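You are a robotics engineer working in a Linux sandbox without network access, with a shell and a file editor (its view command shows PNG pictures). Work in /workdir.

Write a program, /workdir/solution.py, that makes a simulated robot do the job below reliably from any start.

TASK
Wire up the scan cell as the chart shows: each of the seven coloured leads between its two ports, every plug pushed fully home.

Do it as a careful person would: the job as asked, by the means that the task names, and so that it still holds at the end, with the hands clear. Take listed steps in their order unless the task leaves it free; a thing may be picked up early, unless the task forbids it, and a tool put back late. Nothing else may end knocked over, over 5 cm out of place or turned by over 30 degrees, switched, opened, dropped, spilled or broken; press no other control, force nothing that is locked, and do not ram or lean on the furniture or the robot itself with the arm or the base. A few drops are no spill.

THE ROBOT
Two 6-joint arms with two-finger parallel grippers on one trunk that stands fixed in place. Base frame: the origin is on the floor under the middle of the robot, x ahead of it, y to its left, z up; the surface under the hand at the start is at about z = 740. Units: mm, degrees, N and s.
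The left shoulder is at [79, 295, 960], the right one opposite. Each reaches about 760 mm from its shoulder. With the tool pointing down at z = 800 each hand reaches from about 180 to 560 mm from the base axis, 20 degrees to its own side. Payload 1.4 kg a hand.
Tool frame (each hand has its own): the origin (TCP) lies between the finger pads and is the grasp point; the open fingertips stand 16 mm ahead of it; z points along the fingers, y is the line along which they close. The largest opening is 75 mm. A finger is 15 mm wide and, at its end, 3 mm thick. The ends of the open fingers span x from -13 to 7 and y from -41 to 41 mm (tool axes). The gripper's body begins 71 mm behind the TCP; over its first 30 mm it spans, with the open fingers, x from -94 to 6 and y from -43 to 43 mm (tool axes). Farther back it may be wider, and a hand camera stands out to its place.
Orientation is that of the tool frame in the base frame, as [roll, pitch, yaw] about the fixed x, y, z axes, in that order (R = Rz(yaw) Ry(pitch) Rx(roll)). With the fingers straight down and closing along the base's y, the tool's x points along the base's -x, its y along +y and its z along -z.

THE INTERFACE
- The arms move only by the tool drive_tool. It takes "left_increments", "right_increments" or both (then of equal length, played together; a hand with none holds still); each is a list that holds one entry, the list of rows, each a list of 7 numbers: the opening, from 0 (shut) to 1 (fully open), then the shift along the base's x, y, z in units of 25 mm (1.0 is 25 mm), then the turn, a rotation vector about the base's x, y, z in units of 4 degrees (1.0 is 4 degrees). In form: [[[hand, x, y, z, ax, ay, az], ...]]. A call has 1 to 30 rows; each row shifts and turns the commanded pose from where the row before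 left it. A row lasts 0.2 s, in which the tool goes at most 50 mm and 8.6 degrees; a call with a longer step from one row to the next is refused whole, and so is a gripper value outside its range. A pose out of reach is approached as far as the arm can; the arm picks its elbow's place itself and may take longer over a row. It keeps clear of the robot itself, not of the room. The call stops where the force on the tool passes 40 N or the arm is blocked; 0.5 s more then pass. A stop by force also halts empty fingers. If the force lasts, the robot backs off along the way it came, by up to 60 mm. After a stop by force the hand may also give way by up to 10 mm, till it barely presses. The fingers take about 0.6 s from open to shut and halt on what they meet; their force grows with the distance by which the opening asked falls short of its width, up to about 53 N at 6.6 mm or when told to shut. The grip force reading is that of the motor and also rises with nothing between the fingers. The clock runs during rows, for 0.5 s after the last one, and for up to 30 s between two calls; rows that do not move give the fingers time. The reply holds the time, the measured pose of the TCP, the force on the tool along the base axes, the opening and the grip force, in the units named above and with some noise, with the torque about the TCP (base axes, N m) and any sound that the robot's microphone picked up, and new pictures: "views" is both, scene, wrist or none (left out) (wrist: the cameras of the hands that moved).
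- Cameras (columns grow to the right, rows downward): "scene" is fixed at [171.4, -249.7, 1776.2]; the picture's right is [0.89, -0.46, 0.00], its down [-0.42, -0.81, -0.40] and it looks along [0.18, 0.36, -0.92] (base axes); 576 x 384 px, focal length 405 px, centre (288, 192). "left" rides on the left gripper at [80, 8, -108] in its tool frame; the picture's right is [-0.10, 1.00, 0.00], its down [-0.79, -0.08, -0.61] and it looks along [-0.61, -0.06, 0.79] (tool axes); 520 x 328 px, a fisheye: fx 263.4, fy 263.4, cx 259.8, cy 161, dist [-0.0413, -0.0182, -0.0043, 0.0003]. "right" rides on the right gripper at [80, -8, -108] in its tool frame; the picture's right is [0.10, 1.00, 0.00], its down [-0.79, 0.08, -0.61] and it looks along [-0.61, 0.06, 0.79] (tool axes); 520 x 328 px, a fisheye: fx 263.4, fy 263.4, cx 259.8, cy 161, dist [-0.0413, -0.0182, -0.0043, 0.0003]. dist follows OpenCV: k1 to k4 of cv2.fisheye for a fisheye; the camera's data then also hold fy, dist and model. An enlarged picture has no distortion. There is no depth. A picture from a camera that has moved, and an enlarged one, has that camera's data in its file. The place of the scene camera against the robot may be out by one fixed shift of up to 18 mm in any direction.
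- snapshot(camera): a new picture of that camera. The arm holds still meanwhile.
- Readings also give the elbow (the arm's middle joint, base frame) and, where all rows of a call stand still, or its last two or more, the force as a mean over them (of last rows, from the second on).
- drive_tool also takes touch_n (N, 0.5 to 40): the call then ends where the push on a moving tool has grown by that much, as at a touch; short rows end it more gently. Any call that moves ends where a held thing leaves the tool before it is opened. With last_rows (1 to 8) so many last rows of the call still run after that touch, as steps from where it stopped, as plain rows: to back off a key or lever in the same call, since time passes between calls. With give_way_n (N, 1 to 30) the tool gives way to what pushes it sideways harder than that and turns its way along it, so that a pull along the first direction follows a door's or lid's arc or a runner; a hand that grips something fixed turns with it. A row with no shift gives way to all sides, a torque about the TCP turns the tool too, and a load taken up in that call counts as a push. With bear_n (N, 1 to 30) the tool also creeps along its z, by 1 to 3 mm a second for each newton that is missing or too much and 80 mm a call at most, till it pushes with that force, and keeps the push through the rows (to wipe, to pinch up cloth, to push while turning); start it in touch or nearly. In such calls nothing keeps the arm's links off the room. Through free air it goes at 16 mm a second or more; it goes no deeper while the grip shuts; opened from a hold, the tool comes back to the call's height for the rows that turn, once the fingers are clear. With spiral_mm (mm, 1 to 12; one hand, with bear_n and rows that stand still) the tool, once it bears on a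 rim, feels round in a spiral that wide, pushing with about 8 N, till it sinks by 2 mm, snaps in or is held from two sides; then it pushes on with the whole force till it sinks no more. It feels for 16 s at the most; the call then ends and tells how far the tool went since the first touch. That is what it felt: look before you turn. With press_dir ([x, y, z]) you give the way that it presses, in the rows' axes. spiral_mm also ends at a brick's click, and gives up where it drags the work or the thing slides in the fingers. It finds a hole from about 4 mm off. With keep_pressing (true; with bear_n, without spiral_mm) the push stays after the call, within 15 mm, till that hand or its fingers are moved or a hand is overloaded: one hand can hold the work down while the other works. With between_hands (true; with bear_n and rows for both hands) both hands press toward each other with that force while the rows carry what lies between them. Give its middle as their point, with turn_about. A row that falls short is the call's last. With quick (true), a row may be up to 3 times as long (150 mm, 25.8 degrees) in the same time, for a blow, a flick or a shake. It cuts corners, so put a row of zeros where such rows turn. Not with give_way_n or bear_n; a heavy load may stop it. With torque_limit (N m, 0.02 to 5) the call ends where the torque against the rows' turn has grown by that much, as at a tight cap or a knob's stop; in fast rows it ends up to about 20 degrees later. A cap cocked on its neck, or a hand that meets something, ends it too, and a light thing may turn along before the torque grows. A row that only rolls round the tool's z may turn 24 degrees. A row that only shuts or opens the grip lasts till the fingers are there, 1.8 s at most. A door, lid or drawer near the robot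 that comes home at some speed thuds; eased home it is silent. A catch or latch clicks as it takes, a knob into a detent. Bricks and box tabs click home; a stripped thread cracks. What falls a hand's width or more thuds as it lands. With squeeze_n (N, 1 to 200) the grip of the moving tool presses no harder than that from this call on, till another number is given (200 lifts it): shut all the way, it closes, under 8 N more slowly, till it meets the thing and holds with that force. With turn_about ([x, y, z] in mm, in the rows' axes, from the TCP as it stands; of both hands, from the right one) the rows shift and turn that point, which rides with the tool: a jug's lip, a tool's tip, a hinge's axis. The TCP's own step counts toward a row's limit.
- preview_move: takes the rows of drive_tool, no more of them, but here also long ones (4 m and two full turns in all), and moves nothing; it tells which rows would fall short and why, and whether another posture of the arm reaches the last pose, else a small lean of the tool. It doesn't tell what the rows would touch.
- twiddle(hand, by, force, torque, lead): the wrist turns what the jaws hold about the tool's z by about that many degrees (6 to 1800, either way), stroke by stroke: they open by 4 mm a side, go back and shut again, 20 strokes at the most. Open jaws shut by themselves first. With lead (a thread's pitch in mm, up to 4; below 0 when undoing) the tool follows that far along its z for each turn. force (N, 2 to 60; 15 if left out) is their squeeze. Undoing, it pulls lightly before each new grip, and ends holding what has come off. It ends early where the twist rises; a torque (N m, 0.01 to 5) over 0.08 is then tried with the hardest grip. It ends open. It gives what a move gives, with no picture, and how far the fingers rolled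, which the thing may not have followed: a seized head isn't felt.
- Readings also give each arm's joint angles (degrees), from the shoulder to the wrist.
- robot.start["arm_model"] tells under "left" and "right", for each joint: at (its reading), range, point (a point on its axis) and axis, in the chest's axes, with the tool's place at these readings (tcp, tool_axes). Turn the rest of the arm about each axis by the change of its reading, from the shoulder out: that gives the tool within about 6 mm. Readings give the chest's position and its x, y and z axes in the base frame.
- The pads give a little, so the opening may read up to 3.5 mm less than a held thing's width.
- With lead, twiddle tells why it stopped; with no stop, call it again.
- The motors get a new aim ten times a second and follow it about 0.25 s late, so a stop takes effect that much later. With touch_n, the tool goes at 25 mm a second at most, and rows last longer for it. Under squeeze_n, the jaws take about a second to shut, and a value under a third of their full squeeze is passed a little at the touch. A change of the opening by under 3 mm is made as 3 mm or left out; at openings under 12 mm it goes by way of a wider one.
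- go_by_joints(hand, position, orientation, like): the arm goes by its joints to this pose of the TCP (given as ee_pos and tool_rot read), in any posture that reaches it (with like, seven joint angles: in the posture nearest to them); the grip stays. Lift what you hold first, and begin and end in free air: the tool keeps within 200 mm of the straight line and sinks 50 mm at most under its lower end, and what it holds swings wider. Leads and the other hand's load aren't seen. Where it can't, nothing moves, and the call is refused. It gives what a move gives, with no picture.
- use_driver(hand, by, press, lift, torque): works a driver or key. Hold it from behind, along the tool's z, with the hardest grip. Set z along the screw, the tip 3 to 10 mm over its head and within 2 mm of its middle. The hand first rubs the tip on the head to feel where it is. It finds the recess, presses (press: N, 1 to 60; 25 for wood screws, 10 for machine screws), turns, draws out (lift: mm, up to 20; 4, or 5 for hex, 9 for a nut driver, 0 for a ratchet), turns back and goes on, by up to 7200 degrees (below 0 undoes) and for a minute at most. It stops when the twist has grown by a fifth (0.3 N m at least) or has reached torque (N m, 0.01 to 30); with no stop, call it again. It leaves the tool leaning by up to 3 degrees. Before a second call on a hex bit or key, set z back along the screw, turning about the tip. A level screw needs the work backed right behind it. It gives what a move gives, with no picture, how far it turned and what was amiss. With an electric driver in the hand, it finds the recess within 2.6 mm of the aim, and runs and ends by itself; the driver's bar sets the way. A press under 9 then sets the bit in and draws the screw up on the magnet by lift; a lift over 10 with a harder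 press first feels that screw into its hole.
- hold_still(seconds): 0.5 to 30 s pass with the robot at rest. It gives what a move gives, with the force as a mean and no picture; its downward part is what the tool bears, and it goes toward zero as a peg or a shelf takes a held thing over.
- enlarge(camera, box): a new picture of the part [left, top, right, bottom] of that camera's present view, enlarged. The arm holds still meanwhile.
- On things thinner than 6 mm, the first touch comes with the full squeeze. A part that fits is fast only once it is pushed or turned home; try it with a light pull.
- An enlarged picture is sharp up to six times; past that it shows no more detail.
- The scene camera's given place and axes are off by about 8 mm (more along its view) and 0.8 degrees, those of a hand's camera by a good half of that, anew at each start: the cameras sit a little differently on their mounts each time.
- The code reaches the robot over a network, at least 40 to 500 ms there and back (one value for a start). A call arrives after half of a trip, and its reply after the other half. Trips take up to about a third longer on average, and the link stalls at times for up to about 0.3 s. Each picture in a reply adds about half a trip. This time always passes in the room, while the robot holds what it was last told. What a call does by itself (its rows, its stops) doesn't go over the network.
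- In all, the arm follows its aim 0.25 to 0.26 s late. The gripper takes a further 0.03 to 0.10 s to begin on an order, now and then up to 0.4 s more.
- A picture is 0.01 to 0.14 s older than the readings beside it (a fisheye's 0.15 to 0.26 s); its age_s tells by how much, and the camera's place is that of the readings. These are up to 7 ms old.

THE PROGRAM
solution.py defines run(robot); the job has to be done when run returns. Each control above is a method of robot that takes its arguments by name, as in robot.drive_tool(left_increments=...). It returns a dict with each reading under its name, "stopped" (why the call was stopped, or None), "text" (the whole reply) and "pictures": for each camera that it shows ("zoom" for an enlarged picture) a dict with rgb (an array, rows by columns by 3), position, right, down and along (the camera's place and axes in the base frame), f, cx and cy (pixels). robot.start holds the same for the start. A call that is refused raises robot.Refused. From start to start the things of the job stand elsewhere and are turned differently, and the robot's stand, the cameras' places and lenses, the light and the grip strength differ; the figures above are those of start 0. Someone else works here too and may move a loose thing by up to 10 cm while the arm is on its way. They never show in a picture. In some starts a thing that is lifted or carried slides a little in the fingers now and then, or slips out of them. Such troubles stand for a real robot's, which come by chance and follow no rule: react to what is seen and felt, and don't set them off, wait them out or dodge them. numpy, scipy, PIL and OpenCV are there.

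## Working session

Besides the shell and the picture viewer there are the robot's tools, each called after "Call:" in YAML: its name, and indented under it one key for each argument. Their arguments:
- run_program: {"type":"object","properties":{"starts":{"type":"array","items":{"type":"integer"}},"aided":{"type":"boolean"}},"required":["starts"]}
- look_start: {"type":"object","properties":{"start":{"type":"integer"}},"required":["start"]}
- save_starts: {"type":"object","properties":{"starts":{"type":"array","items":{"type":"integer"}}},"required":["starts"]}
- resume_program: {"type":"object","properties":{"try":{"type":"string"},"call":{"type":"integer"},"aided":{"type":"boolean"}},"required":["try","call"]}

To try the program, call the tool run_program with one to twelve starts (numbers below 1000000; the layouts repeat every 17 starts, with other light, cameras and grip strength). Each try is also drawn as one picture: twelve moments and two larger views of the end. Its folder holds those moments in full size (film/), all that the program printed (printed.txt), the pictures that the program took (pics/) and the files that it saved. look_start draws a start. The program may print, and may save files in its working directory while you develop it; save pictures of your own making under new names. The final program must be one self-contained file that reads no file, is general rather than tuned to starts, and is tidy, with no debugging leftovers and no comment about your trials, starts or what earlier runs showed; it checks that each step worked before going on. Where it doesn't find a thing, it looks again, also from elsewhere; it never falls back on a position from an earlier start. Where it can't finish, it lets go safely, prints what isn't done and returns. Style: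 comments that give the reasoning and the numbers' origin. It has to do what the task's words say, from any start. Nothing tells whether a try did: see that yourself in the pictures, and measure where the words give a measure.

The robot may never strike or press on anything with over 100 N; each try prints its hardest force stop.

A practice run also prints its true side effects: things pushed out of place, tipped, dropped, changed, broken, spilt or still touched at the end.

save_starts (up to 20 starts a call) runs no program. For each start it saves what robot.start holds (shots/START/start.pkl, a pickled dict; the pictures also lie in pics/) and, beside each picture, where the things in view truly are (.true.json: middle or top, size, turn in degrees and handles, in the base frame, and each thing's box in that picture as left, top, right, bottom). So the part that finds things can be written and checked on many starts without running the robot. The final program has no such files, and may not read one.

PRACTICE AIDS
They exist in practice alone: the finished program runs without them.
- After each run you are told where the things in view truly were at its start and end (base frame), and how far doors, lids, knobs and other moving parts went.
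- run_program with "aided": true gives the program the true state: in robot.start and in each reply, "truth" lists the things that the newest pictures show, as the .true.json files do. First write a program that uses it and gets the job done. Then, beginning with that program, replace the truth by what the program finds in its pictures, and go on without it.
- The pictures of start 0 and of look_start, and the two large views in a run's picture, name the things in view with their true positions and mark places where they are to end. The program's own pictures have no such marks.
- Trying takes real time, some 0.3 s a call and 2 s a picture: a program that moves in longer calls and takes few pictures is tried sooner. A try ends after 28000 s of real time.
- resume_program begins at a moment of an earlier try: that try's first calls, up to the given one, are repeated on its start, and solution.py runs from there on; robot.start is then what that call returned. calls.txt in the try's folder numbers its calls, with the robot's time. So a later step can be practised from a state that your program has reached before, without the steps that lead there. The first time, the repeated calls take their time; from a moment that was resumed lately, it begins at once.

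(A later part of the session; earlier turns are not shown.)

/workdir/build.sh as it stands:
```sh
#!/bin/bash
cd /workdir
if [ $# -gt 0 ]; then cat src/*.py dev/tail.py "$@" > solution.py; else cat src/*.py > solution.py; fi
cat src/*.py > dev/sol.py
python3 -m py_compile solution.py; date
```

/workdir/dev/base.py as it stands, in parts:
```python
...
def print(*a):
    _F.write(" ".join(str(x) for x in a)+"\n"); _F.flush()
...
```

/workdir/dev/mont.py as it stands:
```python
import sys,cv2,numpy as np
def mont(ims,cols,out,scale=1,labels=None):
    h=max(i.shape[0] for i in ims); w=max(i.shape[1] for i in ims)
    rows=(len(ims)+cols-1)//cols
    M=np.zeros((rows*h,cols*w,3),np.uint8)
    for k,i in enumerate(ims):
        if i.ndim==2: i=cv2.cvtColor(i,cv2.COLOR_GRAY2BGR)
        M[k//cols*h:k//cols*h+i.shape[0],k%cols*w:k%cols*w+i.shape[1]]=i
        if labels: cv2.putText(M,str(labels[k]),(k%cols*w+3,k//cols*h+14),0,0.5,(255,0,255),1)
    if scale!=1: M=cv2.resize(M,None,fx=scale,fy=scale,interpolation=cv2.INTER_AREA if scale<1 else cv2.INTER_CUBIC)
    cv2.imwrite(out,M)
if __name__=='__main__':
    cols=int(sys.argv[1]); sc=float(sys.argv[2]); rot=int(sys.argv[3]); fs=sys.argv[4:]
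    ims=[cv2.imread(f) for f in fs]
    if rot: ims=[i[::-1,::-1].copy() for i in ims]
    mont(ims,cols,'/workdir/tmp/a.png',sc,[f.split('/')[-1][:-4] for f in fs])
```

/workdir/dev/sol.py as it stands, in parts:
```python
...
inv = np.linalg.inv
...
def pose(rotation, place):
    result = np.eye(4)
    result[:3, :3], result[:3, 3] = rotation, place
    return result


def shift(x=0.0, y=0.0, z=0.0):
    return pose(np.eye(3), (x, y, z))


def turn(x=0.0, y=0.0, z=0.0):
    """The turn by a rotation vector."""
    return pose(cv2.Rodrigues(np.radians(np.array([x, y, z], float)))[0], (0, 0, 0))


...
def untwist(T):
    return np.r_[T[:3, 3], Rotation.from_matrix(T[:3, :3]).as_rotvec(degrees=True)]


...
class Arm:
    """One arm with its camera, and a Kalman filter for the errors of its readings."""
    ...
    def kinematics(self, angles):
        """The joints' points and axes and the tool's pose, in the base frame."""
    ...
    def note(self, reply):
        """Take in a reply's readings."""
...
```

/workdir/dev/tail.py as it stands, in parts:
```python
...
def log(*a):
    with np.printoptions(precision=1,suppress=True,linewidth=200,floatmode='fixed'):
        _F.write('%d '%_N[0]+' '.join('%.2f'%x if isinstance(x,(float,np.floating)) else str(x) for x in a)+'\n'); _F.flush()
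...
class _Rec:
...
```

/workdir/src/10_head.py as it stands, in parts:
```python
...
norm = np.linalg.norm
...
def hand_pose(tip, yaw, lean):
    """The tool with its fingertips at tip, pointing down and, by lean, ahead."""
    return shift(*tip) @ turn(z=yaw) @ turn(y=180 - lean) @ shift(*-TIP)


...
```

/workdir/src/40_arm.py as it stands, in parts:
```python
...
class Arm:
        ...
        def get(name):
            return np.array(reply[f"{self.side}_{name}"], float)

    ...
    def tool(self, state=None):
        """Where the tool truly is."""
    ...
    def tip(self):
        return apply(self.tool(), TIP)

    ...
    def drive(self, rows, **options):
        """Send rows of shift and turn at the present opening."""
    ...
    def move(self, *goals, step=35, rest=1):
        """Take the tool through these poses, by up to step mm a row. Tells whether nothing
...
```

```bash
cd /workdir && cat runs/006_start0/out.txt; ls runs/006_start0 runs/006_start0/pics
```

```text
2    fingers left True 0.73 167 [-3.3 -1.0  4.2 -0.0 -0.1 -0.4]
3    row left True 0.54 3487 tip moved [  0.7 -91.7  -0.6] [ 0.9  2.8 -0.1]
3 [ 13.6 -95.8   1.1   0.0   0.0   0.0]
4    row left True 0.88 1224 tip moved [-0.0  0.2 -0.5] [ 0.0 -0.2 -0.0]
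6    row left True 0.76 564 tip moved [-0.3  1.9 -1.4] [0.3 0.2 0.1]
6    plug orange 0.98 [-78.6  53.8   3.9   0.2   0.1  -0.8] vs guess [-7.1 -0.1 -2.6  0.2  0.1  0.2]
7 tip [ 1.3 -0.3 17.1 -0.1 -0.1 -0.1] [-0.2  0.3  1.3]
8 tip [-0.3  0.6 11.2 -0.1 -0.1 -0.1] [0.6 0.4 2.7]
9 tip [-0.9  1.0  0.3  0.1  0.2 -0.1] [-5.6  1.1  7.4]
10 tip [-0.8  1.2 -0.1  0.3  0.3 -0.1] [-7.6  2.1 10.8]
11    row left True 0.73 336 tip moved [ 0.7 -2.1  1.4] [-0.1 -0.2 -0.3]
11    plug orange 0.86 [-77.5  53.7   4.2  -0.2   0.0  -1.0] vs guess [ 1.1 -0.0  0.3 -0.2  0.0 -0.2]
12 15.00
14 go (-30, 0, 0) [-28.8   0.9   0.4  -0.1  -0.1   0.2] [-4.8  2.3  1.9]
15    creep [-28.4   0.7   0.3  -0.1  -0.2   0.3]
15    row left True 0.78 596 tip moved [-0.2 -0.7 -0.3] [ 0.0  0.0 -0.3]
15    plug orange 0.97 [-43.9 -21.5  31.8  -0.1  -0.7   0.1] vs guess [-0.2 -1.4  0.3 -0.1 -0.5  0.1]
15    now [-28.9  -1.5   0.3  -0.1  -0.7   0.1]
16 go (-30, 3, 0) [-28.4   2.9  -0.5   0.1  -0.3   0.4] [-0.5 -0.3  0.0]
17    creep [-28.2   3.0  -0.7   0.1  -0.3   0.5]
17    row left True 0.81 562 tip moved [ 0.2 -0.1  0.1] [-0.0 -0.0 -0.0]
17    plug orange 0.97 [-43.0 -17.1  31.0   0.0  -0.1   0.3] vs guess [-0.1 -0.1  0.1 -0.0  0.2 -0.2]
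17    now [-28.0   2.9  -0.5   0.0  -0.1   0.3]
18 go (-30, 0, 0) [-30.2   0.6  -0.6   0.1   0.0  -0.0] [0.5 0.2 0.2]
19    creep [-29.8   0.7  -0.6   0.1  -0.0   0.0]
19    row left True 0.81 564 tip moved [ 0.9  2.1 -0.1] [0.1 0.0 0.3]
19    plug orange 0.97 [-43.7 -17.2  30.7   0.2  -0.0   0.2] vs guess [ 0.2 -0.0 -0.1  0.0 -0.1 -0.1]
19    now [-28.7   2.8  -0.8   0.2  -0.0   0.2]
20 go (-30, -3, 0) [-31.7  -1.0  -0.8   0.3   0.2  -0.4] [0.0 0.5 0.9]
21    creep [-31.4  -1.0  -0.6   0.3   0.1  -0.3]
21    row left True 0.79 588 tip moved [-0.0  0.6 -0.4] [0.0 0.1 0.1]
21    plug orange 0.97 [-46.5 -20.4  30.5   0.3   0.2  -0.3] vs guess [-0.0 -0.0 -0.0 -0.0  0.0 -0.0]
21    now [-31.5  -0.4  -1.0   0.3   0.2  -0.3]
22 go (-30, 0, 0) [-29.7   0.5   1.1   0.2   0.3  -0.0] [-2.8  3.1  0.7]
23    creep [-29.5   0.6   1.1   0.2   0.2  -0.0]
23    row left True 0.79 600 tip moved [-0.3 -1.7  0.4] [-0.1 -0.1 -0.3]
23    plug orange 0.97 [-44.6 -21.1  32.9   0.1   0.0  -0.5] vs guess [ 0.2 -0.0 -0.1 -0.0 -0.1 -0.2]
23    now [-29.6  -1.1   1.4   0.1   0.0  -0.5]
24 go (-30, 0, 3) [-33.6   1.5  -1.1   0.4   0.7  -0.2] [ 3.6 -3.3 -1.4]
25    creep [-33.5   1.6  -1.3   0.4   0.6  -0.2]
25    row left True 0.80 584 tip moved [-0.9 -0.2 -1.0] [ 0.1  0.1 -0.1]
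25    plug orange 0.97 [-49.6 -18.6  29.4   0.4   0.8  -0.3] vs guess [-0.3  0.0  0.2 -0.1  0.1  0.1]
25    now [-34.6   1.4  -2.1   0.4   0.8  -0.3]
26 go (-30, 0, 0) [-31.5   0.4   0.3   0.0   0.4  -0.1] [-0.8 -0.5 -1.2]
27    creep [-31.2   0.6   0.1   0.0   0.3   0.0]
27    row left True 0.79 586 tip moved [-0.2 -0.5 -0.0] [ 0.0  0.0 -0.1]
27    plug orange 0.97 [-46.3 -19.8  31.5   0.0   0.3   0.0] vs guess [ 0.1  0.0 -0.1 -0.0 -0.1  0.1]
27    now [-31.3   0.2  -0.0   0.0   0.3   0.0]
28 go (-34, 0, 0) [-34.5   0.4  -0.6   0.0   0.4  -0.0] [ 2.3 -3.4 -0.6]
29    creep [-34.1   0.5  -0.6   0.1   0.4   0.1]
29    row left True 0.80 589 tip moved [ 0.3  1.0 -0.3] [0.1 0.0 0.2]
29    plug orange 0.97 [-48.8 -18.5  30.6   0.1   0.6   0.2] vs guess [-0.0 -0.0  0.0 -0.0  0.2 -0.0]
29    now [-33.8   1.5  -0.9   0.1   0.6   0.2]
30 go (-26, 0, 0) [-25.0  -1.7   4.6  -0.6  -0.6   0.3] [-1.3  0.0  1.7]
31    creep [-24.3  -1.9   4.5  -0.6  -0.7   0.4]
31    row left True 0.77 960 tip moved [-0.3 -0.9  1.1] [-0.1 -0.1 -0.1]
31    plug orange 0.97 [-39.7 -22.7  37.0  -0.6  -1.0   0.3] vs guess [-0.0  0.1 -0.0  0.1 -0.2  0.1]
31    now [-24.7  -2.7   5.5  -0.6  -1.0   0.3]
32 go (-22, 0, 0) [-19.5  -0.8   1.3  -0.4  -0.9   0.3] [-4.4  2.4  0.9]
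33    creep [-18.8  -1.2   1.7  -0.5  -1.0   0.3]
33    row left True 0.78 894 tip moved [0.1 0.2 0.0] [ 0.0 -0.0  0.1]
33    plug orange 0.97 [-33.8 -21.0  33.2  -0.4  -0.9   0.2] vs guess [-0.0 -0.1  0.0  0.1  0.1 -0.2]
33    now [-18.8  -1.0   1.7  -0.4  -0.9   0.2]
34 go (-19, 0, 0) [-18.5  -0.0   0.1   0.1  -0.2   0.1] [-4.4  1.7  1.2]
35    creep [-17.2  -0.6   0.6   0.1  -0.2   0.1]
35    row left True 0.80 865 tip moved [-0.6  0.1 -0.3] [-0.0  0.1  0.0]
35    plug orange 0.97 [-32.6 -20.4  31.7   0.1  -0.1   0.2] vs guess [ 0.2  0.0 -0.1  0.0  0.1  0.0]
35    now [-17.6  -0.4   0.2   0.1  -0.1   0.2]
36 go (-17, 0, 0) [-18.7   0.3  -0.4   0.2   0.2   0.1] [-4.5  2.5  0.4]
37    creep [-18.5   0.3  -0.5   0.2   0.1   0.1]
37    row left True 0.80 863 tip moved [ 0.7 -0.4  0.4] [-0.0 -0.1 -0.0]
37    plug orange 0.97 [-32.6 -20.1  31.4   0.2  -0.0   0.2] vs guess [ 0.2  0.0 -0.1  0.0  0.0  0.1]
37    now [-17.6  -0.1  -0.1   0.2  -0.0   0.2]
38 bear 8 35.30 [-5.8  1.6 -1.4  0.8  3.1 -0.4] [-10.2   2.6   6.7]
39    row left True 0.80 799 tip moved [-1.3 -1.3  0.8] [-0.0  0.2 -0.1]
39    plug orange 0.95 [-21.7 -19.7  30.8   0.8   2.8  -0.7] vs guess [ 0.0 -0.0 -0.0  0.0 -0.6 -0.1]
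39    now [-6.7  0.3 -0.7  0.8  2.8 -0.7]
40 bear 15 38.30 [-4.7  2.2 -0.6  1.5  6.8 -1.4] [-17.1   2.0  17.3]
41    row left True 0.81 798 tip moved [-1.7 -1.3  1.6] [-0.1  0.3 -0.3]
41    plug orange 0.96 [-21.0 -19.3  32.4   1.4   6.9  -1.8] vs guess [ 0.0 -0.0 -0.0  0.0 -0.1 -0.2]
41    now [-6.0  0.7  0.9  1.4  6.9 -1.8]
42 bear 25 41.40 [ 0.7  3.1 -3.2  1.7 13.6 -2.4] [-21.5   1.3  21.6]
43    row left True 0.79 739 tip moved [-4.0 -1.8  0.9] [-0.1  0.7 -0.3]
43    plug orange 0.54 [-18.0 -18.8  29.4   1.7  14.2  -2.7] vs guess [-0.4  0.0  0.1  0.1 -0.0 -0.0]
43    now [-3.0  1.2 -2.1  1.7 14.2 -2.7]
46    row left True 0.81 899 tip moved [-0.6  1.7 -4.7] [0.2 0.4 0.1]
46    plug orange 0.63 [-16.5 -19.9  29.3   1.2  13.1  -2.1] vs guess [ 1.5 -1.0  0.4 -0.5 -1.1  0.6]
46    now [-1.5  0.1 -2.2  1.2 13.1 -2.1]
runs/006_start0:
calls.txt
film
film.png
log.pkl
out.txt
pics
printed.txt
solution.py

runs/006_start0/pics:
000_left.json
000_left.png
000_right.json
000_right.png
000_scene.json
000_scene.png
002_zoom.json
002_zoom.png
003_zoom.json
003_zoom.png
004_zoom.json
004_zoom.png
007_zoom.json
007_zoom.png
013_zoom.json
013_zoom.png
018_zoom.json
018_zoom.png
020_zoom.json
020_zoom.png
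022_zoom.json
022_zoom.png
024_zoom.json
024_zoom.png
027_zoom.json
027_zoom.png
029_zoom.json
029_zoom.png
031_zoom.json
031_zoom.png
033_zoom.json
033_zoom.png
036_zoom.json
036_zoom.png
038_zoom.json
038_zoom.png
040_zoom.json
040_zoom.png
042_zoom.json
042_zoom.png
045_zoom.json
045_zoom.png
047_zoom.json
047_zoom.png
050_zoom.json
050_zoom.png
053_zoom.json
053_zoom.png
```

View /workdir/runs/006_start0/film.png

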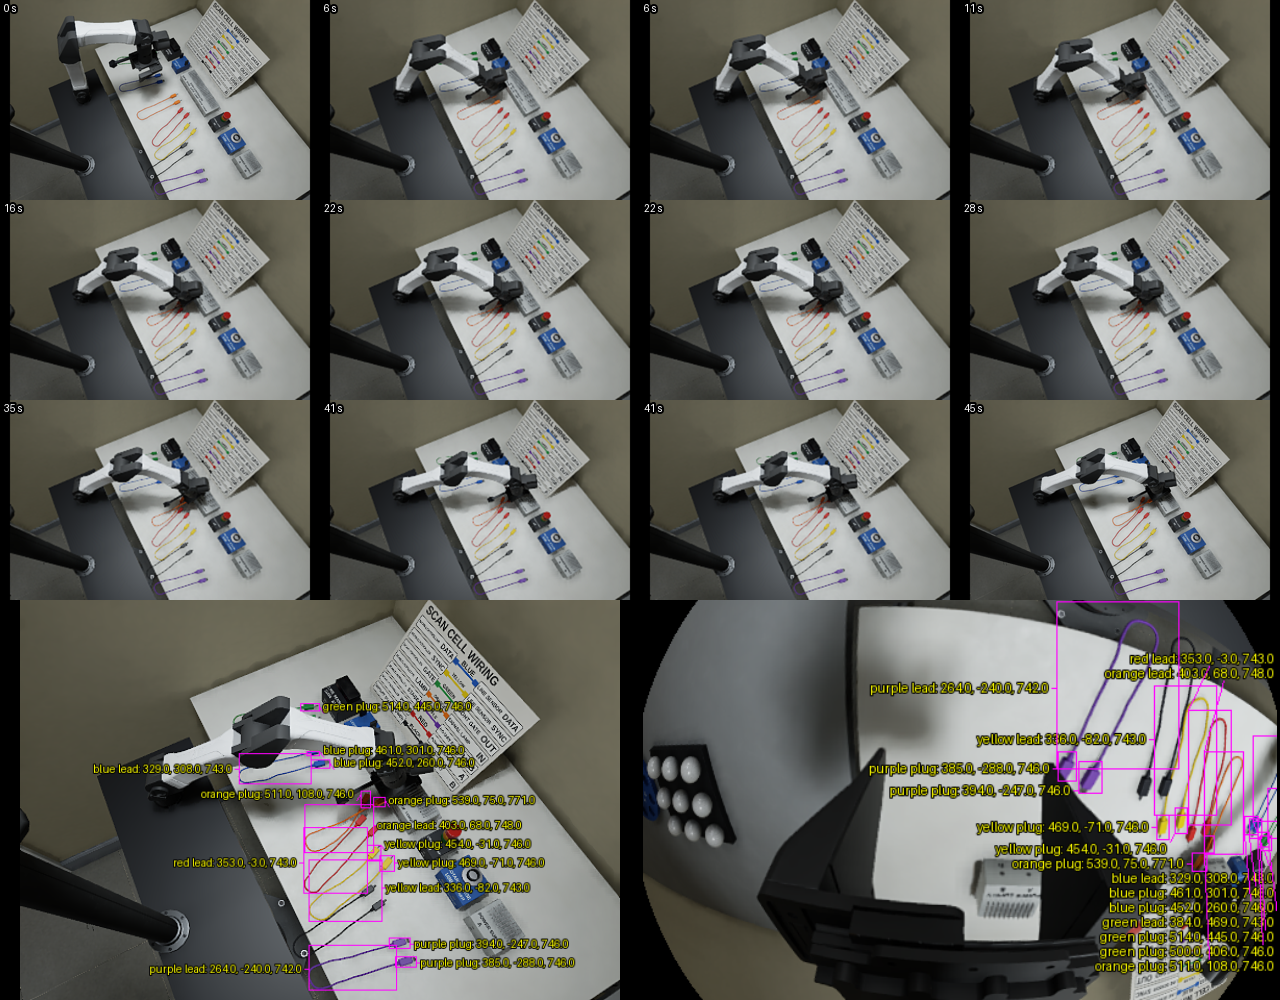

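```bash
cd /workdir/runs/006_start0 && python3 ../../dev/mont.py 3 1 1 pics/040_zoom.png pics/042_zoom.png pics/045_zoom.png pics/047_zoom.png pics/050_zoom.png pics/053_zoom.png; python3 - <<'E'
import pickle
f=open('log.pkl','rb')
while True:
    try: r=pickle.load(f)
    except EOFError: break
    if r[0]=='drive_tool' and 'bear_n' in r[1]: print(r[2]['text']); print()
E
```

```text
time_s: 35.3
left_ee_pos: [529.7, 72.9, 787.8]
left_tool_rot: [-179.9, 29.3, -179.8]
left_contact_force: [-10.2, 2.6, 6.7]
left_mean force: [-7.17, 2.06, 3.59]
left_torque: [0.01, -0.17, 0.05]
left_gripper_width: 15.0
left_grip_force: 53.4
left_joint angles: [28.0, 50.2, 0.0, 79.0, 24.5, 103.3, 25.0]
left_elbow: [257.0, 194.9, 1129.1]
right_ee_pos: [274.8, -435.0, 974.8]
right_tool_rot: [-179.8, -0.8, 179.4]
right_contact_force: [-0.6, 0.9, -1.1]
right_mean force: [0.17, -0.14, -0.03]
right_torque: [0.01, -0.01, 0.01]
right_gripper_width: 75.0
right_grip_force: 0.1
right_joint angles: [-27.3, 4.9, 0.0, 100.8, 74.9, 90.6, -26.8]
right_elbow: [98.0, -319.1, 1223.0]
left joints allow a turn about the tool's z of: [140.0, -90.0]
chest position: [-0.2, 0.1, 960.1]
chest axes: [[1.0, 0.0, 0.0003], [0.0, 1.0, 0.0], [-0.0003, 0.0, 1.0]]

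time_s: 38.3
left_ee_pos: [532.5, 74.5, 787.7]
left_tool_rot: [179.3, 25.2, 178.9]
left_contact_force: [-17.1, 2.0, 17.3]
left_mean force: [-14.94, 1.79, 14.19]
left_torque: [0.0, -0.3, 0.08]
left_gripper_width: 15.0
left_grip_force: 52.8
left_joint angles: [27.2, 53.7, 0.0, 71.2, 32.5, 101.5, 24.0]
left_elbow: [266.8, 193.9, 1116.0]
right_ee_pos: [274.8, -435.0, 974.8]
right_tool_rot: [-179.8, -0.8, 179.4]
right_contact_force: [0.1, 0.1, 0.4]
right_mean force: [-0.1, -0.26, 0.07]
right_torque: [0.02, 0.03, 0.0]
right_gripper_width: 75.0
right_grip_force: 0.1
right_joint angles: [-27.3, 4.9, 0.0, 100.8, 74.9, 90.6, -26.8]
right_elbow: [98.0, -319.1, 1223.0]
left joints allow a turn about the tool's z of: [140.0, -90.0]
chest position: [-0.5, 0.1, 960.1]
chest axes: [[1.0, 0.0, 0.0006], [0.0, 1.0, 0.0], [-0.0006, 0.0, 1.0]]

time_s: 41.4
left_ee_pos: [539.9, 76.2, 783.5]
left_tool_rot: [179.1, 18.3, 178.1]
left_contact_force: [-21.5, 1.3, 21.6]
left_mean force: [-20.07, 1.25, 20.61]
left_torque: [-0.01, -0.37, 0.06]
left_gripper_width: 14.8
left_grip_force: 52.7
left_joint angles: [25.7, 62.4, 0.0, 54.1, 46.9, 98.1, 22.8]
left_elbow: [289.0, 189.9, 1081.7]
right_ee_pos: [274.8, -435.0, 974.7]
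right_tool_rot: [-179.8, -0.8, 179.4]
right_contact_force: [0.4, -0.1, 0.4]
right_mean force: [-0.06, -0.03, -0.19]
right_torque: [0.02, 0.03, 0.0]
right_gripper_width: 75.0
right_grip_force: 0.1
right_joint angles: [-27.3, 4.9, 0.0, 100.8, 74.9, 90.6, -26.8]
right_elbow: [98.0, -319.1, 1223.0]
left joints allow a turn about the tool's z of: [140.0, -90.0]
chest position: [-0.7, -0.0, 960.0]
chest axes: [[1.0, 0.0, 0.0008], [0.0, 1.0, 0.0001], [-0.0008, -0.0001, 1.0]]
```

View /workdir/tmp/a.png

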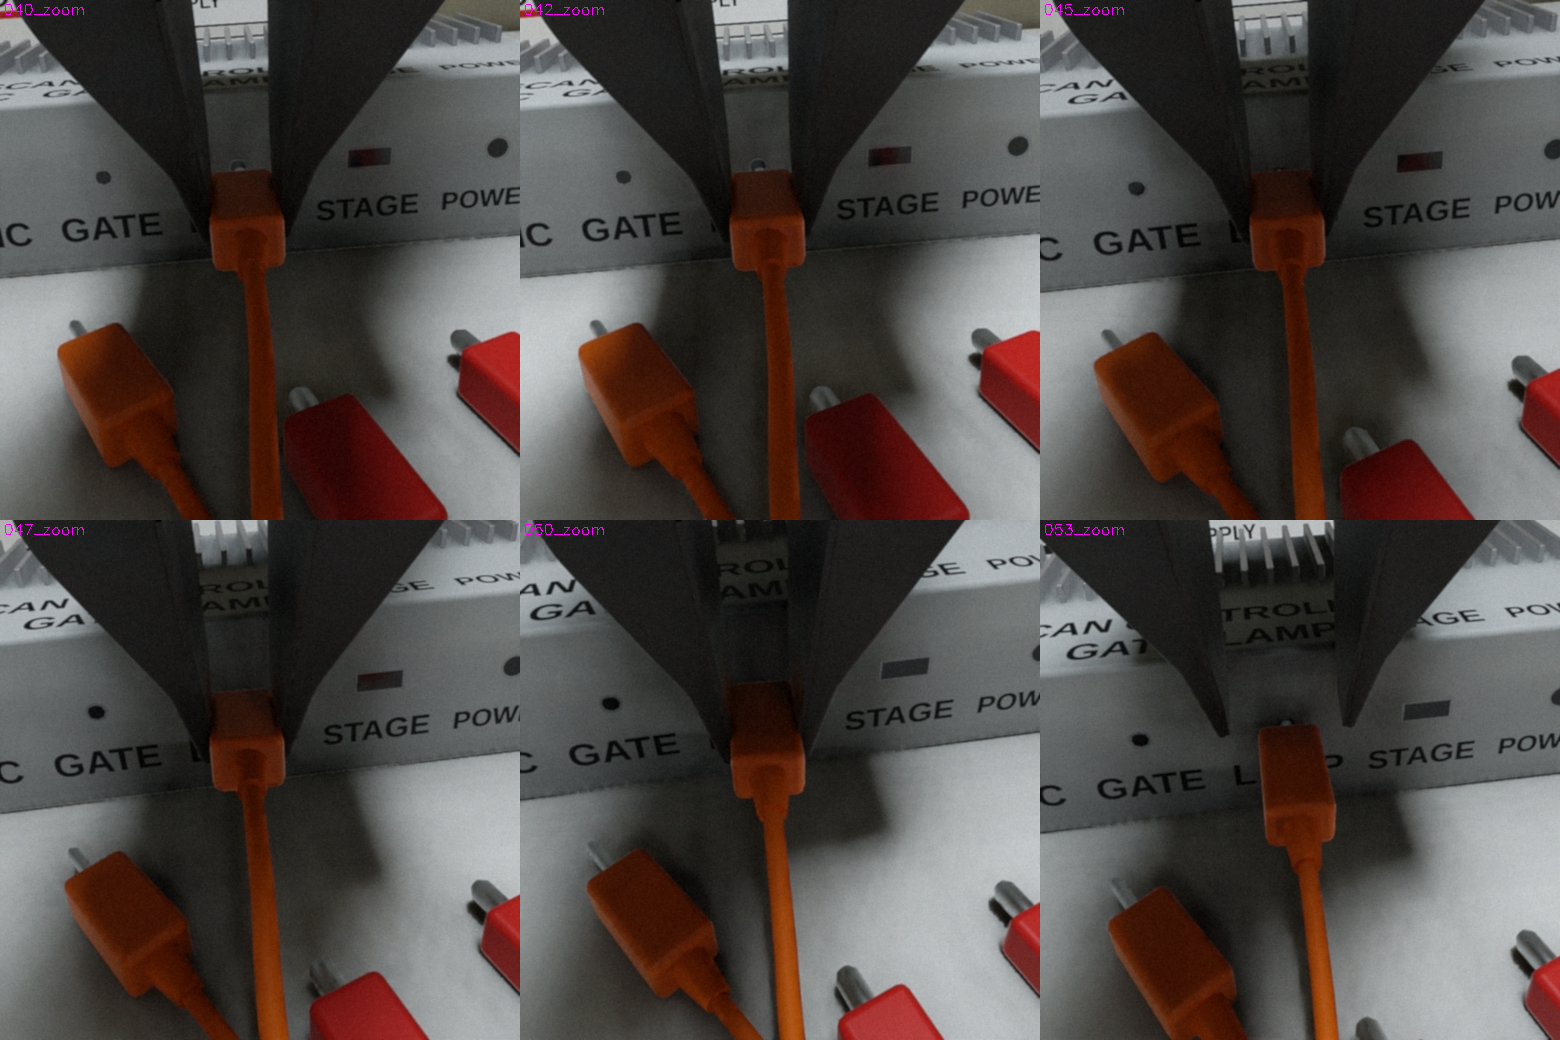

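```bash
cd /workdir && cat > dev/lg.py <<'E'
import pickle,sys,numpy as np
sys.path.insert(0,'/workdir/dev')
np.set_printoptions(precision=2,suppress=True,linewidth=200)
def load(run):
    import glob
    p=glob.glob('/workdir/runs/%s*/log.pkl'%run) if '_' not in run else ['/workdir/runs/%s/log.pkl'%run]
    f=open(p[0],'rb'); out=[]
    while True:
        try: out.append(pickle.load(f))
        except (EOFError,pickle.UnpicklingError): break
    return out
E
cat > dev/k1.py <<'E'
from lg import *
from sol import *
L=load('006')
class R: start=L[0][2]
a=Arm(R,'left')
print(a.model)
def jac(q):
    p,ax,T=a.kinematics(q)
    return np.vstack([np.cross(ax,T[:3,3]-p).T/1000,ax.T]),T
def ik(T,q):
    for _ in range(8):
        J,N=jac(q); e=np.r_[(T-N)[:3,3]/1000,np.radians(untwist(T@inv(N))[3:])]
        q=q+np.degrees(np.linalg.solve(J,e))
    return q
cmd=a.read.copy()
for n,kw,r in L:
    if n!='drive_tool': continue
    for row in kw['left_increments'][0]:
        cmd=pose((turn(*np.array(row[4:])*4)@cmd)[:3,:3],cmd[:3,3]+25*np.array(row[1:4]))
    a.note(r)
    q=ik(a.read,a.angles); qc=ik(cmd,q); J,_=jac(q)
    W=np.r_[r['left_contact_force'],r['left_torque']]
    print(qc-q,-J.T@W, q-a.angles if 0 else '', 'bear' if 'bear_n' in kw else '')
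    if 'bear_n' in kw:
        for d in (20,40,60,80): print('     ',d,ik(shift(d)@cmd,q)-q, (-J.T@W)/np.radians(ik(shift(d)@cmd,q)-q))
E
cd dev && python3 k1.py
```

```text
{'at': array([13.13,  9.1 ,  0.  , 95.12, 75.35, 90.25, 12.73]), 'range': array([[-148.,  173.],
       [ -88.,  118.],
       [   0.,    0.],
       [   2.,  175.],
       [ -88.,   88.],
       [   2.,  178.],
       [-118.,  118.]]), 'point': array([[ 60. , 300. , -40.9],
       [ 79.5, 295.4,   0. ],
       [ 79.5, 295.4,   0. ],
       [120.1, 285.9, 260.7],
       [365.8, 228.6, 258.6],
       [404.8, 219.6, 184.9],
       [366.6, 228.6, 149.3]]), 'axis': array([[ 0.  ,  0.  , -1.  ],
       [ 0.23,  0.97,  0.  ],
       [ 0.  ,  0.  ,  0.  ],
       [ 0.23,  0.97,  0.  ],
       [ 0.23,  0.97,  0.  ],
       [ 0.97, -0.23,  0.01],
       [-0.01, -0.  ,  1.  ]]), 'slides': array([0., 0., 0., 0., 0., 0., 0.]), 'tcp': array([323.7, 229.3,  18. ]), 'tool_axes': array([[-1.  ,  0.01, -0.01],
       [ 0.01,  1.  ,  0.  ],
       [ 0.01,  0.  , -1.  ]])}
[ 0.1  -0.02  0.04 -0.39  0.77  0.52] [ 0.21  0.3   0.1  -0.12 -0.1   0.08]  
[-0.14  0.35  0.36 -1.39  0.6  -0.43] [ 0.03  0.27 -0.52 -0.45 -0.04  0.02]  
[-0.09  0.24  0.32 -0.95  0.61 -0.36] [ 0.08  0.47  0.21  0.03 -0.02  0.01]  
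[-0.    0.27 -0.05 -0.49  0.73 -0.24] [ 0.21  1.15  0.82  0.27 -0.08  0.05]  
[ 0.09  0.48 -0.27 -0.69  0.81 -0.1 ] [-0.37  1.96 -0.4  -0.66  0.02  0.01]  
[ 0.17  0.5  -0.18 -1.16  0.78  0.07] [-0.24  2.87 -0.49 -0.94 -0.11  0.05]  
[ 0.07  0.5  -0.27 -0.8   0.63  0.04] [-0.26  2.57 -0.01 -0.57 -0.04  0.13]  
[-0.27  0.4  -0.19  0.15  0.45  0.19] [ 0.37 -0.14 -1.01 -0.71 -0.16  0.12]  
[-0.11  0.4  -0.19  0.27  0.41  0.15] [-0.11  0.06 -1.3  -1.   -0.02  0.11]  
[-0.14  0.09  0.12  0.45 -0.05 -0.25] [-0.22  0.   -0.05 -0.02  0.07 -0.05]  
[-0.12  0.02  0.02  0.61 -0.16 -0.23] [ 0.22  0.2   0.23  0.14 -0.07 -0.02]  
[-0.    0.21 -0.5   0.79 -0.07  0.25] [ 0.19  0.43  0.21  0.05 -0.11  0.05]  
[ 0.07  0.15  0.03  0.1  -0.15  0.29] [ 0.71 -0.32 -1.2  -0.84 -0.3   0.17]  
[ 0.05 -0.13 -0.28 -0.03 -0.08  0.48] [-0.68  0.14  1.31  0.97  0.23 -0.07]  
[ 0.09 -0.08 -0.21 -0.5   0.12  0.52] [-0.44 -0.68 -0.54 -0.23  0.13  0.04]  
[ 0.2  -0.26  0.06 -0.92  0.32  0.5 ] [-0.98  0.3   1.12  0.76  0.36 -0.13]  
[ 0.14  0.35 -0.18 -0.61  0.26  0.01] [-0.26  0.59  0.06 -0.16  0.01 -0.01]  
[ 0.17  0.52 -0.65  0.71  0.04 -0.21] [ 0.13 -0.35 -1.45 -1.01 -0.13  0.07]  
[ 0.13  0.46 -0.55  0.86 -0.16 -0.36] [-0.17 -0.14 -1.23 -0.9  -0.05  0.04]  
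[ 0.01  0.33 -0.22  0.38 -0.37 -0.5 ] [ 0.17 -0.63 -1.65 -1.09 -0.12  0.06]  
[ 1.31 -3.81  8.26 -6.57  1.32  0.9 ] [-1.05  1.74 -1.35 -1.76  0.1   0.08]  bear
      20 [ 0.15 -0.3   1.67 -3.76  0.77 -0.15] [-410.54 -338.34  -46.02   26.81    7.58  -28.52]
      40 [-0.94  3.56 -5.64 -0.53  0.25 -1.13] [ 64.09  28.05  13.66 189.67  23.68  -3.86]
      60 [ -1.94   7.9  -13.99   3.27  -0.24  -2.03] [ 30.86  12.64   5.51 -30.86 -23.88  -2.14]
      80 [ -2.88  13.03 -23.98   7.94  -0.7   -2.87] [ 20.8    7.66   3.21 -12.7   -8.28  -1.52]
[  2.11  -7.33  16.07 -14.6    3.17   1.99] [-2.83  6.19 -0.01 -2.6   0.51  0.01]  bear
      20 [  0.95  -3.82   9.48 -11.79   2.62   0.94] [-170.8   -92.92   -0.03   12.66   11.09    0.72]
      40 [-0.13  0.03  2.17 -8.56  2.09 -0.04] [ 1238.14 10360.35    -0.15    17.44    13.86   -18.85]
      60 [-1.14  4.38 -6.18 -4.76  1.6  -0.94] [142.61  81.11   0.05  31.38  18.09  -0.72]
      80 [ -2.08   9.5  -16.17  -0.08   1.14  -1.78] [  78.12   37.35    0.02 1849.32   25.35   -0.38]
[  3.6  -16.08  33.16 -29.08   6.5    3.18] [-4.13  7.82  0.33 -3.86  1.03 -0.02]  bear
      20 [  2.44 -12.57  26.58 -26.27   5.94   2.12] [-97.02 -35.66   0.72   8.42   9.91  -0.49]
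      40 [  1.36  -8.71  19.26 -23.04   5.42   1.15] [-174.3   -51.43    0.99    9.6    10.86   -0.91]
      60 [  0.35  -4.37  10.91 -19.24   4.93   0.24] [-675.05 -102.5     1.74   11.5    11.94   -4.3 ]
      80 [ -0.59   0.76   0.92 -14.56   4.47  -0.6 ] [401.72 593.17  20.64  15.19  13.17   1.74]
[  3.44 -16.2   33.47 -28.77   7.4    2.71] [-6.23 10.13  3.58 -1.44  1.25 -0.33]  
[  4.3  -17.13  29.62 -19.21   5.68   3.43] [-1.59 -1.63 -0.7   0.06  0.6  -0.29]  
```

```bash
cd /workdir && cat > dev/x2.py <<'E'
def run(robot):
    robot=_Rec(robot)
    a=Arm(robot,'left')
    a.state[:3]=(5,-95,0)
    a.opening=0
    a.move(hand_pose((-60,125,60),0,30),rest=3)
    def go(*d):
        d=np.array(d,float); n=int(max(norm(d[:3])/10,norm(d[3:])/4))+1
        r=a.drive([d/n]*n+[np.zeros(6)]*3); log(d,a.tip(),untwist(a.tool()@inv(hand_pose((0,0,0),0,30)))[3:],r['left_mean force'],r['left_torque'])
    go(0,0,-50,0,0,0)
    for k in range(5): go(0,0,-10,0,0,0)
    go(0,10,0,0,0,0);go(0,10,0,0,0,0);go(0,-30,0,0,0,0);go(0,-10,0,0,0,0);go(0,20,0,0,0,0)
    go(0,0,0,0,5,0);go(0,0,0,0,5,0);go(0,0,0,0,-15,0);go(0,0,0,0,5,0)
    go(0,0,100,0,0,0)
    go(0,-125,0,0,0,0)
    go(30,0,-30,0,0,0)
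    for k in range(6): go(10,0,0,0,0,0)
    for k in range(4): go(5,0,5,0,-4,0)
    go(0,10,0,0,0,0);go(0,-20,0,0,0,0)
    go(-100,10,-20,0,16,0)
E
bash build.sh dev/x2.py
```

```text
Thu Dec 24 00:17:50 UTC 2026
```

Call:
run_program:
  starts: [0]

```text
start 0: the program crashed; ended at 10 s after 5 calls; force stops 1, the hardest at 50 N; side effects: none; picture: runs/007_start0/film.png
truly, at the start (base frame, mm): blue lead middle [329.0, 308.0, 743.0]; blue plug middle [461.0, 301.0, 746.0], turned -102.0 degrees; blue plug middle [452.0, 260.0, 746.0], turned -102.0 degrees; yellow lead middle [336.0, -82.0, 743.0]; yellow plug middle [454.0, -31.0, 746.0], turned -69.0 degrees; yellow plug middle [469.0, -71.0, 746.0], turned -69.0 degrees; green lead middle [384.0, 469.0, 743.0]; green plug middle [514.0, 445.0, 746.0], turned -110.0 degrees; green plug middle [500.0, 406.0, 746.0], turned -110.0 degrees; orange lead middle [348.0, 130.0, 743.0]; orange plug middle [478.0, 149.0, 746.0], turned -91.0 degrees; orange plug middle [478.0, 107.0, 746.0], turned -91.0 degrees; purple lead middle [264.0, -240.0, 742.0]; purple plug middle [394.0, -247.0, 746.0], turned -102.0 degrees; purple plug middle [385.0, -288.0, 746.0], turned -102.0 degrees; red lead middle [353.0, -3.0, 743.0]
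truly, at the end (base frame, mm): blue lead middle [329.0, 308.0, 743.0]; blue plug middle [461.0, 301.0, 746.0], turned -102.0 degrees; blue plug middle [452.0, 260.0, 746.0], turned -102.0 degrees; yellow lead middle [336.0, -82.0, 743.0]; yellow plug middle [454.0, -31.0, 746.0], turned -69.0 degrees; yellow plug middle [469.0, -71.0, 746.0], turned -69.0 degrees; green lead middle [384.0, 469.0, 743.0]; green plug middle [514.0, 445.0, 746.0], turned -110.0 degrees; green plug middle [500.0, 406.0, 746.0], turned -110.0 degrees; orange lead middle [348.0, 130.0, 743.0]; orange plug middle [478.0, 149.0, 746.0], turned -91.0 degrees; orange plug middle [478.0, 107.0, 746.0], turned -91.0 degrees; purple lead middle [264.0, -240.0, 742.0]; purple plug middle [394.0, -247.0, 746.0], turned -102.0 degrees; purple plug middle [385.0, -288.0, 746.0], turned -102.0 degrees; red lead middle [353.0, -3.0, 743.0]
Traceback (most recent call last):
  File "solution.py", line 708, in run
    for k in range(5): go(0,0,-10,0,0,0)
                       ~~^^^^^^^^^^^^^^^
  File "solution.py", line 706, in go
    r=a.drive([d/n]*n+[np.zeros(6)]*3); log(d,a.tip(),untwist(a.tool()@inv(hand_pose((0,0,0),0,30)))[3:],r['left_mean force'],r['left_torque'])
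                                                                                                         ~^^^^^^^^^^^^^^^^^^^
KeyError: 'left_mean force'
```

```bash
cd /workdir && cat runs/007_start0/out.txt; cd dev; sed -i "s/load('006')/load(sys.argv[1])/; /print(a.model)/d" k1.py; python3 k1.py 007
```

```text
2 [  0.0   0.0 -50.0   0.0   0.0   0.0] [-60.8 124.0  12.1] [-0.4  0.4  0.3] [-0.45, -0.54, 1.76] [-0.03, 0.04, 0.02]
3 [  0.0   0.0 -10.0   0.0   0.0   0.0] [-61.8 124.1   3.5] [-0.4  0.7  0.2] [-2.78, 0.24, 10.21] [-0.01, 0.16, 0.0]
4 [  0.0   0.0 -10.0   0.0   0.0   0.0] [-63.4 124.2  -1.1] [-0.3  1.1  0.2] [-12.61, 1.39, 31.65] [0.02, 0.16, 0.04]
5    ! drive_tool stopped in row 3 (left hand): the force on the tool passed its limit at 50 N (the readings are from after the stop); the commanded pose is now the measured one ['stops so far: 1, the hardest at 50 N', 'stopped in row 3 (left hand): the force on the tool passed its limit at 50 N (the readings are from after the stop); the commanded pose is now the measured one']
[-0.21  0.06  0.06 -0.56  0.33 -0.66] [-0.05  0.53  0.33  0.05  0.03 -0.01]  
[ 0.04  0.26  0.33 -0.94  0.34 -0.44] [-0.03  0.72  0.56  0.19  0.03 -0.04]  
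[ 0.02  0.51  0.46 -1.62  0.34 -0.4 ] [-0.34  4.34  1.75  0.1   0.08 -0.02]  
[-0.    1.47  0.59 -3.12  0.35 -0.37] [-0.16  9.72  2.19 -0.82 -0.15  0.05]  
[ 0.02  3.35  1.08 -4.98  0.31 -0.39] [-0.24  5.46  1.27 -0.45  0.01 -0.01]  
```

```bash
cd /workdir && cat > dev/x2.py <<'E'
def run(robot):
    robot=_Rec(robot)
    a=Arm(robot,'left')
    a.state[:3]=(5,-95,0)
    a.opening=0
    a.move(hand_pose((-40,0,38),0,30),rest=3)
    def go(*d,rest=3):
        d=np.array(d,float); n=int(max(norm(d[:3])/10,norm(d[3:])/4))+1
        r=a.drive([d/n]*n+[np.zeros(6)]*rest); log(d,a.tip(),untwist(a.tool()@inv(hand_pose((0,0,0),0,30)))[3:],r.get('left_mean force'),r['left_torque'])
    go(10,0,0,0,0,0);go(10,0,0,0,0,0);go(10,0,0,0,0,0)
    for k in range(6): go(10,0,5,0,-3,0)
    go(0,0,0,0,0,0,rest=20)
    go(0,5,0,0,0,0);go(0,-10,0,0,0,0);go(0,5,0,0,0,0)
    go(0,0,0,4,0,0);go(0,0,0,-8,0,0);go(0,0,0,4,0,0)
    go(0,0,0,0,0,4);go(0,0,0,0,0,-8);go(0,0,0,0,0,4)
    for k in range(6): go(-10,0,-5,0,3,0)
    go(-30,0,0,0,0,0)
E
bash build.sh dev/x2.py
```

```text
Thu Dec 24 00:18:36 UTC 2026
```

Call:
run_program:
  starts: [0]

```text
start 0: the program ran to its end; ended at 50 s after 27 calls; force stops 0; side effects: none; picture: runs/008_start0/film.png
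truly, at the start (base frame, mm): blue lead middle [329.0, 308.0, 743.0]; blue plug middle [461.0, 301.0, 746.0], turned -102.0 degrees; blue plug middle [452.0, 260.0, 746.0], turned -102.0 degrees; yellow lead middle [336.0, -82.0, 743.0]; yellow plug middle [454.0, -31.0, 746.0], turned -69.0 degrees; yellow plug middle [469.0, -71.0, 746.0], turned -69.0 degrees; green lead middle [384.0, 469.0, 743.0]; green plug middle [514.0, 445.0, 746.0], turned -110.0 degrees; green plug middle [500.0, 406.0, 746.0], turned -110.0 degrees; orange lead middle [348.0, 130.0, 743.0]; orange plug middle [478.0, 149.0, 746.0], turned -91.0 degrees; orange plug middle [478.0, 107.0, 746.0], turned -91.0 degrees; purple lead middle [264.0, -240.0, 742.0]; purple plug middle [394.0, -247.0, 746.0], turned -102.0 degrees; purple plug middle [385.0, -288.0, 746.0], turned -102.0 degrees; red lead middle [353.0, -3.0, 743.0]
truly, at the end (base frame, mm): blue lead middle [329.0, 308.0, 743.0]; blue plug middle [461.0, 301.0, 746.0], turned -102.0 degrees; blue plug middle [452.0, 260.0, 746.0], turned -102.0 degrees; yellow lead middle [336.0, -82.0, 743.0]; yellow plug middle [454.0, -31.0, 746.0], turned -69.0 degrees; yellow plug middle [469.0, -71.0, 746.0], turned -69.0 degrees; green lead middle [384.0, 469.0, 743.0]; green plug middle [514.0, 445.0, 746.0], turned -110.0 degrees; green plug middle [500.0, 406.0, 746.0], turned -110.0 degrees; orange lead middle [348.0, 130.0, 743.0]; orange plug middle [478.0, 149.0, 746.0], turned -91.0 degrees; orange plug middle [478.0, 107.0, 746.0], turned -91.0 degrees; purple lead middle [264.0, -240.0, 742.0]; purple plug middle [394.0, -247.0, 746.0], turned -102.0 degrees; purple plug middle [385.0, -288.0, 746.0], turned -102.0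 degrees; red lead middle [353.0, -3.0, 743.0]
```

```bash
cd /workdir && cat runs/008_start0/out.txt; cd dev;  python3 k1.py 008
```

```text
2 [10.0  0.0  0.0  0.0  0.0  0.0] [-28.7  -2.5  40.1] [-0.4 -0.5 -0.3] [-4.36, 1.66, 0.88] [-0.05, -0.04, 0.0]
3 [10.0  0.0  0.0  0.0  0.0  0.0] [-18.4  -2.0  39.8] [-0.4 -0.6  0.2] [-4.4, 2.13, 0.48] [-0.04, -0.02, 0.0]
4 [10.0  0.0  0.0  0.0  0.0  0.0] [-8.8 -1.8 39.8] [-0.3 -0.6  0.2] [-4.86, 1.37, 1.6] [0.04, -0.1, 0.03]
5 [10.0  0.0  5.0  0.0 -3.0  0.0] [-8.0 -1.0 40.2] [-0.3 -1.0  0.1] [-1.46, -2.35, 4.67] [0.02, -0.06, 0.07]
6 [10.0  0.0  5.0  0.0 -3.0  0.0] [-6.9  0.1 40.5] [ 0.1 -1.3 -0.6] [-5.52, -2.12, 4.81] [0.02, -0.12, 0.03]
7 [10.0  0.0  5.0  0.0 -3.0  0.0] [-5.9  0.1 41.1] [-0.0 -2.2 -1.1] [-4.38, -3.68, 4.04] [0.07, -0.02, 0.02]
8 [10.0  0.0  5.0  0.0 -3.0  0.0] [-5.3  0.3 41.4] [ 0.3 -2.7 -1.8] [-6.95, -1.91, 4.06] [0.0, 0.01, -0.04]
9 [10.0  0.0  5.0  0.0 -3.0  0.0] [-4.5  1.3 41.0] [ 0.7 -3.1 -2.0] [-11.07, -2.36, 8.19] [-0.07, -0.09, 0.05]
10 [10.0  0.0  5.0  0.0 -3.0  0.0] [-3.8  1.8 40.2] [ 1.2 -3.5 -3.0] [-16.52, -2.07, 14.01] [-0.11, -0.15, 0.03]
11 [0.0 0.0 0.0 0.0 0.0 0.0] [-3.8  2.0 40.2] [ 1.3 -3.6 -3.1] [-16.67, -1.66, 13.44] [-0.06, -0.12, 0.0]
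12 [0.0 5.0 0.0 0.0 0.0 0.0] [-3.1  3.5 40.7] [ 1.2 -4.1 -3.3] [-16.22, -5.37, 12.08] [0.18, -0.13, 0.01]
13 [  0.0 -10.0   0.0   0.0   0.0   0.0] [-3.7  1.6 40.1] [ 2.2 -3.8 -3.3] [-26.07, 4.2, 12.22] [-0.15, -0.28, 0.04]
14 [0.0 5.0 0.0 0.0 0.0 0.0] [-3.2  3.3 40.5] [ 2.1 -4.1 -3.3] [-16.29, -4.37, 12.48] [0.22, -0.18, 0.04]
15 [0.0 0.0 0.0 4.0 0.0 0.0] [-3.8  3.1 40.0] [ 4.5 -3.8 -4.1] [-25.63, 2.83, 9.66] [-0.21, -0.25, 0.01]
16 [ 0.0  0.0  0.0 -8.0  0.0  0.0] [-3.4  1.8 40.2] [-1.3 -4.1 -2.8] [-16.44, -3.78, 13.23] [0.25, -0.16, 0.01]
17 [0.0 0.0 0.0 4.0 0.0 0.0] [-3.7  1.5 40.0] [ 0.4 -3.8 -3.2] [-25.13, 3.52, 10.39] [-0.21, -0.24, 0.04]
18 [0.0 0.0 0.0 0.0 0.0 4.0] [-3.6  1.8 40.0] [ 1.8 -3.8 -0.8] [-25.26, 2.28, 8.62] [-0.1, -0.25, -0.07]
19 [ 0.0  0.0  0.0  0.0  0.0 -8.0] [-3.2  3.1 40.3] [ 0.9 -4.0 -6.5] [-16.72, -3.56, 13.1] [0.09, -0.15, 0.09]
20 [0.0 0.0 0.0 0.0 0.0 4.0] [-3.6  2.2 39.8] [ 0.9 -3.8 -4.4] [-25.48, 2.7, 10.19] [-0.06, -0.26, -0.07]
21 [-10.0   0.0  -5.0   0.0   3.0   0.0] [-4.4  1.7 40.3] [ 1.0 -3.2 -3.5] [-19.59, 1.76, 6.62] [0.04, -0.09, -0.07]
22 [-10.0   0.0  -5.0   0.0   3.0   0.0] [-5.3  0.8 40.4] [ 0.8 -3.1 -2.9] [-16.45, 1.71, 3.43] [-0.02, -0.13, -0.05]
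23 [-10.0   0.0  -5.0   0.0   3.0   0.0] [-6.2  0.6 40.3] [ 0.6 -2.6 -2.1] [-9.56, 0.39, 2.2] [0.02, -0.02, -0.06]
24 [-10.0   0.0  -5.0   0.0   3.0   0.0] [-6.9  0.2 40.2] [ 0.3 -1.9 -1.4] [-9.74, 0.74, 0.22] [0.03, -0.08, -0.03]
25 [-10.0   0.0  -5.0   0.0   3.0   0.0] [-7.8 -0.6 40.2] [ 0.1 -1.0 -0.9] [-7.21, 0.96, -0.53] [0.04, -0.07, -0.01]
26 [-10.0   0.0  -5.0   0.0   3.0   0.0] [-8.6 -1.2 39.9] [-0.3 -0.5 -0.5] [-3.15, 0.24, 1.37] [0.0, -0.09, 0.02]
27 [-30.0   0.0   0.0   0.0   0.0   0.0] [-43.4   2.1  34.2] [ 0.2  0.9 -0.6] [4.14, -1.6, -1.16] [-0.02, 0.07, -0.02]
[ 0.1   0.11 -0.05 -0.39  0.51  0.53] [ 0.27  0.46  0.49  0.2  -0.09  0.06]  
[-0.12  0.26 -0.14  0.53  0.21  0.04] [ 0.18 -0.32 -1.2  -0.85 -0.06  0.06]  
[-0.11  0.23 -0.19  0.61 -0.06 -0.38] [-0.08 -0.06 -1.2  -0.97  0.01  0.06]  
[-0.16  0.27 -0.26  0.57 -0.21 -0.36] [-0.12 -0.64 -1.54 -1.06 -0.05  0.07]  
[-0.16  0.02 -0.02 -1.88  0.8  -0.82] [-1.39  1.83  0.63 -0.1   0.31 -0.12]  
[-0.15 -0.26  0.47 -4.64  1.87 -0.57] [-2.24  1.84 -0.08 -0.68  0.53 -0.1 ]  
[-0.25  0.05 -0.16 -6.29  2.83 -0.85] [-2.68  1.61  0.46 -0.18  0.7  -0.15]  
[-0.41  0.12 -0.12 -8.86  3.63 -0.92] [-2.74  0.98 -0.78 -0.99  0.78 -0.08]  
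[ -0.54   0.16   0.03 -11.73   4.15  -1.4 ] [-3.63  3.26 -0.2  -1.21  0.92 -0.21]  
[ -0.69   0.35  -0.1  -14.38   4.94  -1.25] [-4.43  5.07 -0.14 -1.71  1.05 -0.21]  
[ -0.73   0.39  -0.2  -14.25   4.79  -1.11] [-4.24  4.11 -0.9  -2.03  0.99 -0.13]  
[ -1.07   0.38  -0.28 -13.69   4.56  -1.05] [-5.98  4.21 -0.22 -1.52  1.37 -0.19]  
[ -0.55   0.57  -0.66 -14.01   4.33  -0.38] [-3.24  1.99 -4.7  -4.36  0.61  0.02]  
[ -0.89   0.45  -0.42 -13.9    4.    -0.62] [-5.38  4.12 -0.5  -1.73  1.08 -0.12]  
[ -0.58   0.62  -0.88 -13.57   5.54  -1.39] [-3.85  1.31 -5.02 -4.46  0.81 -0.05]  
[ -0.99   0.44  -0.32 -13.98   3.69   0.21] [-5.14  4.71 -0.15 -1.57  1.12 -0.08]  
[ -0.47   0.7   -0.97 -13.3    5.65  -1.2 ] [-3.46  1.55 -4.57 -4.06  0.85 -0.07]  
[ -0.49   0.7   -1.12 -12.96   6.29   0.27] [-4.33  0.91 -4.79 -4.13  1.01  0.06]  
[ -0.81   0.48  -0.4  -14.     3.73  -1.12] [-4.5   4.46 -0.44 -1.72  0.99 -0.21]  
[ -0.46   0.7   -1.04 -13.14   5.83   0.16] [-3.62  2.27 -4.22 -4.02  0.77  0.09]  
[ -0.47   0.26  -0.43 -11.07   4.65   0.15] [-3.62  1.97 -2.01 -2.28  0.86  0.01]  
[-0.5   0.27 -0.83 -7.87  3.56  0.35] [-1.82 -0.62 -4.26 -3.25  0.4   0.14]  
[-0.4   0.22 -0.86 -5.41  2.56  0.28] [-1.82  0.66 -1.1  -1.13  0.47  0.03]  
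[-0.25  0.14 -0.59 -3.37  1.77  0.25] [-1.74 -1.47 -2.75 -1.77  0.48  0.04]  
[-0.12  0.02 -0.04 -1.76  1.07  0.35] [-1.11 -1.57 -2.7  -1.72  0.28  0.07]  
[ 0.02  0.34 -0.37  0.72  0.34  0.42] [-0.58 -0.23 -1.22 -0.93  0.12  0.02]  
[ 0.2  -0.18 -0.34 -0.22  0.58  0.62] [ 0.48 -0.17  0.56  0.49 -0.09  0.  ]  
```

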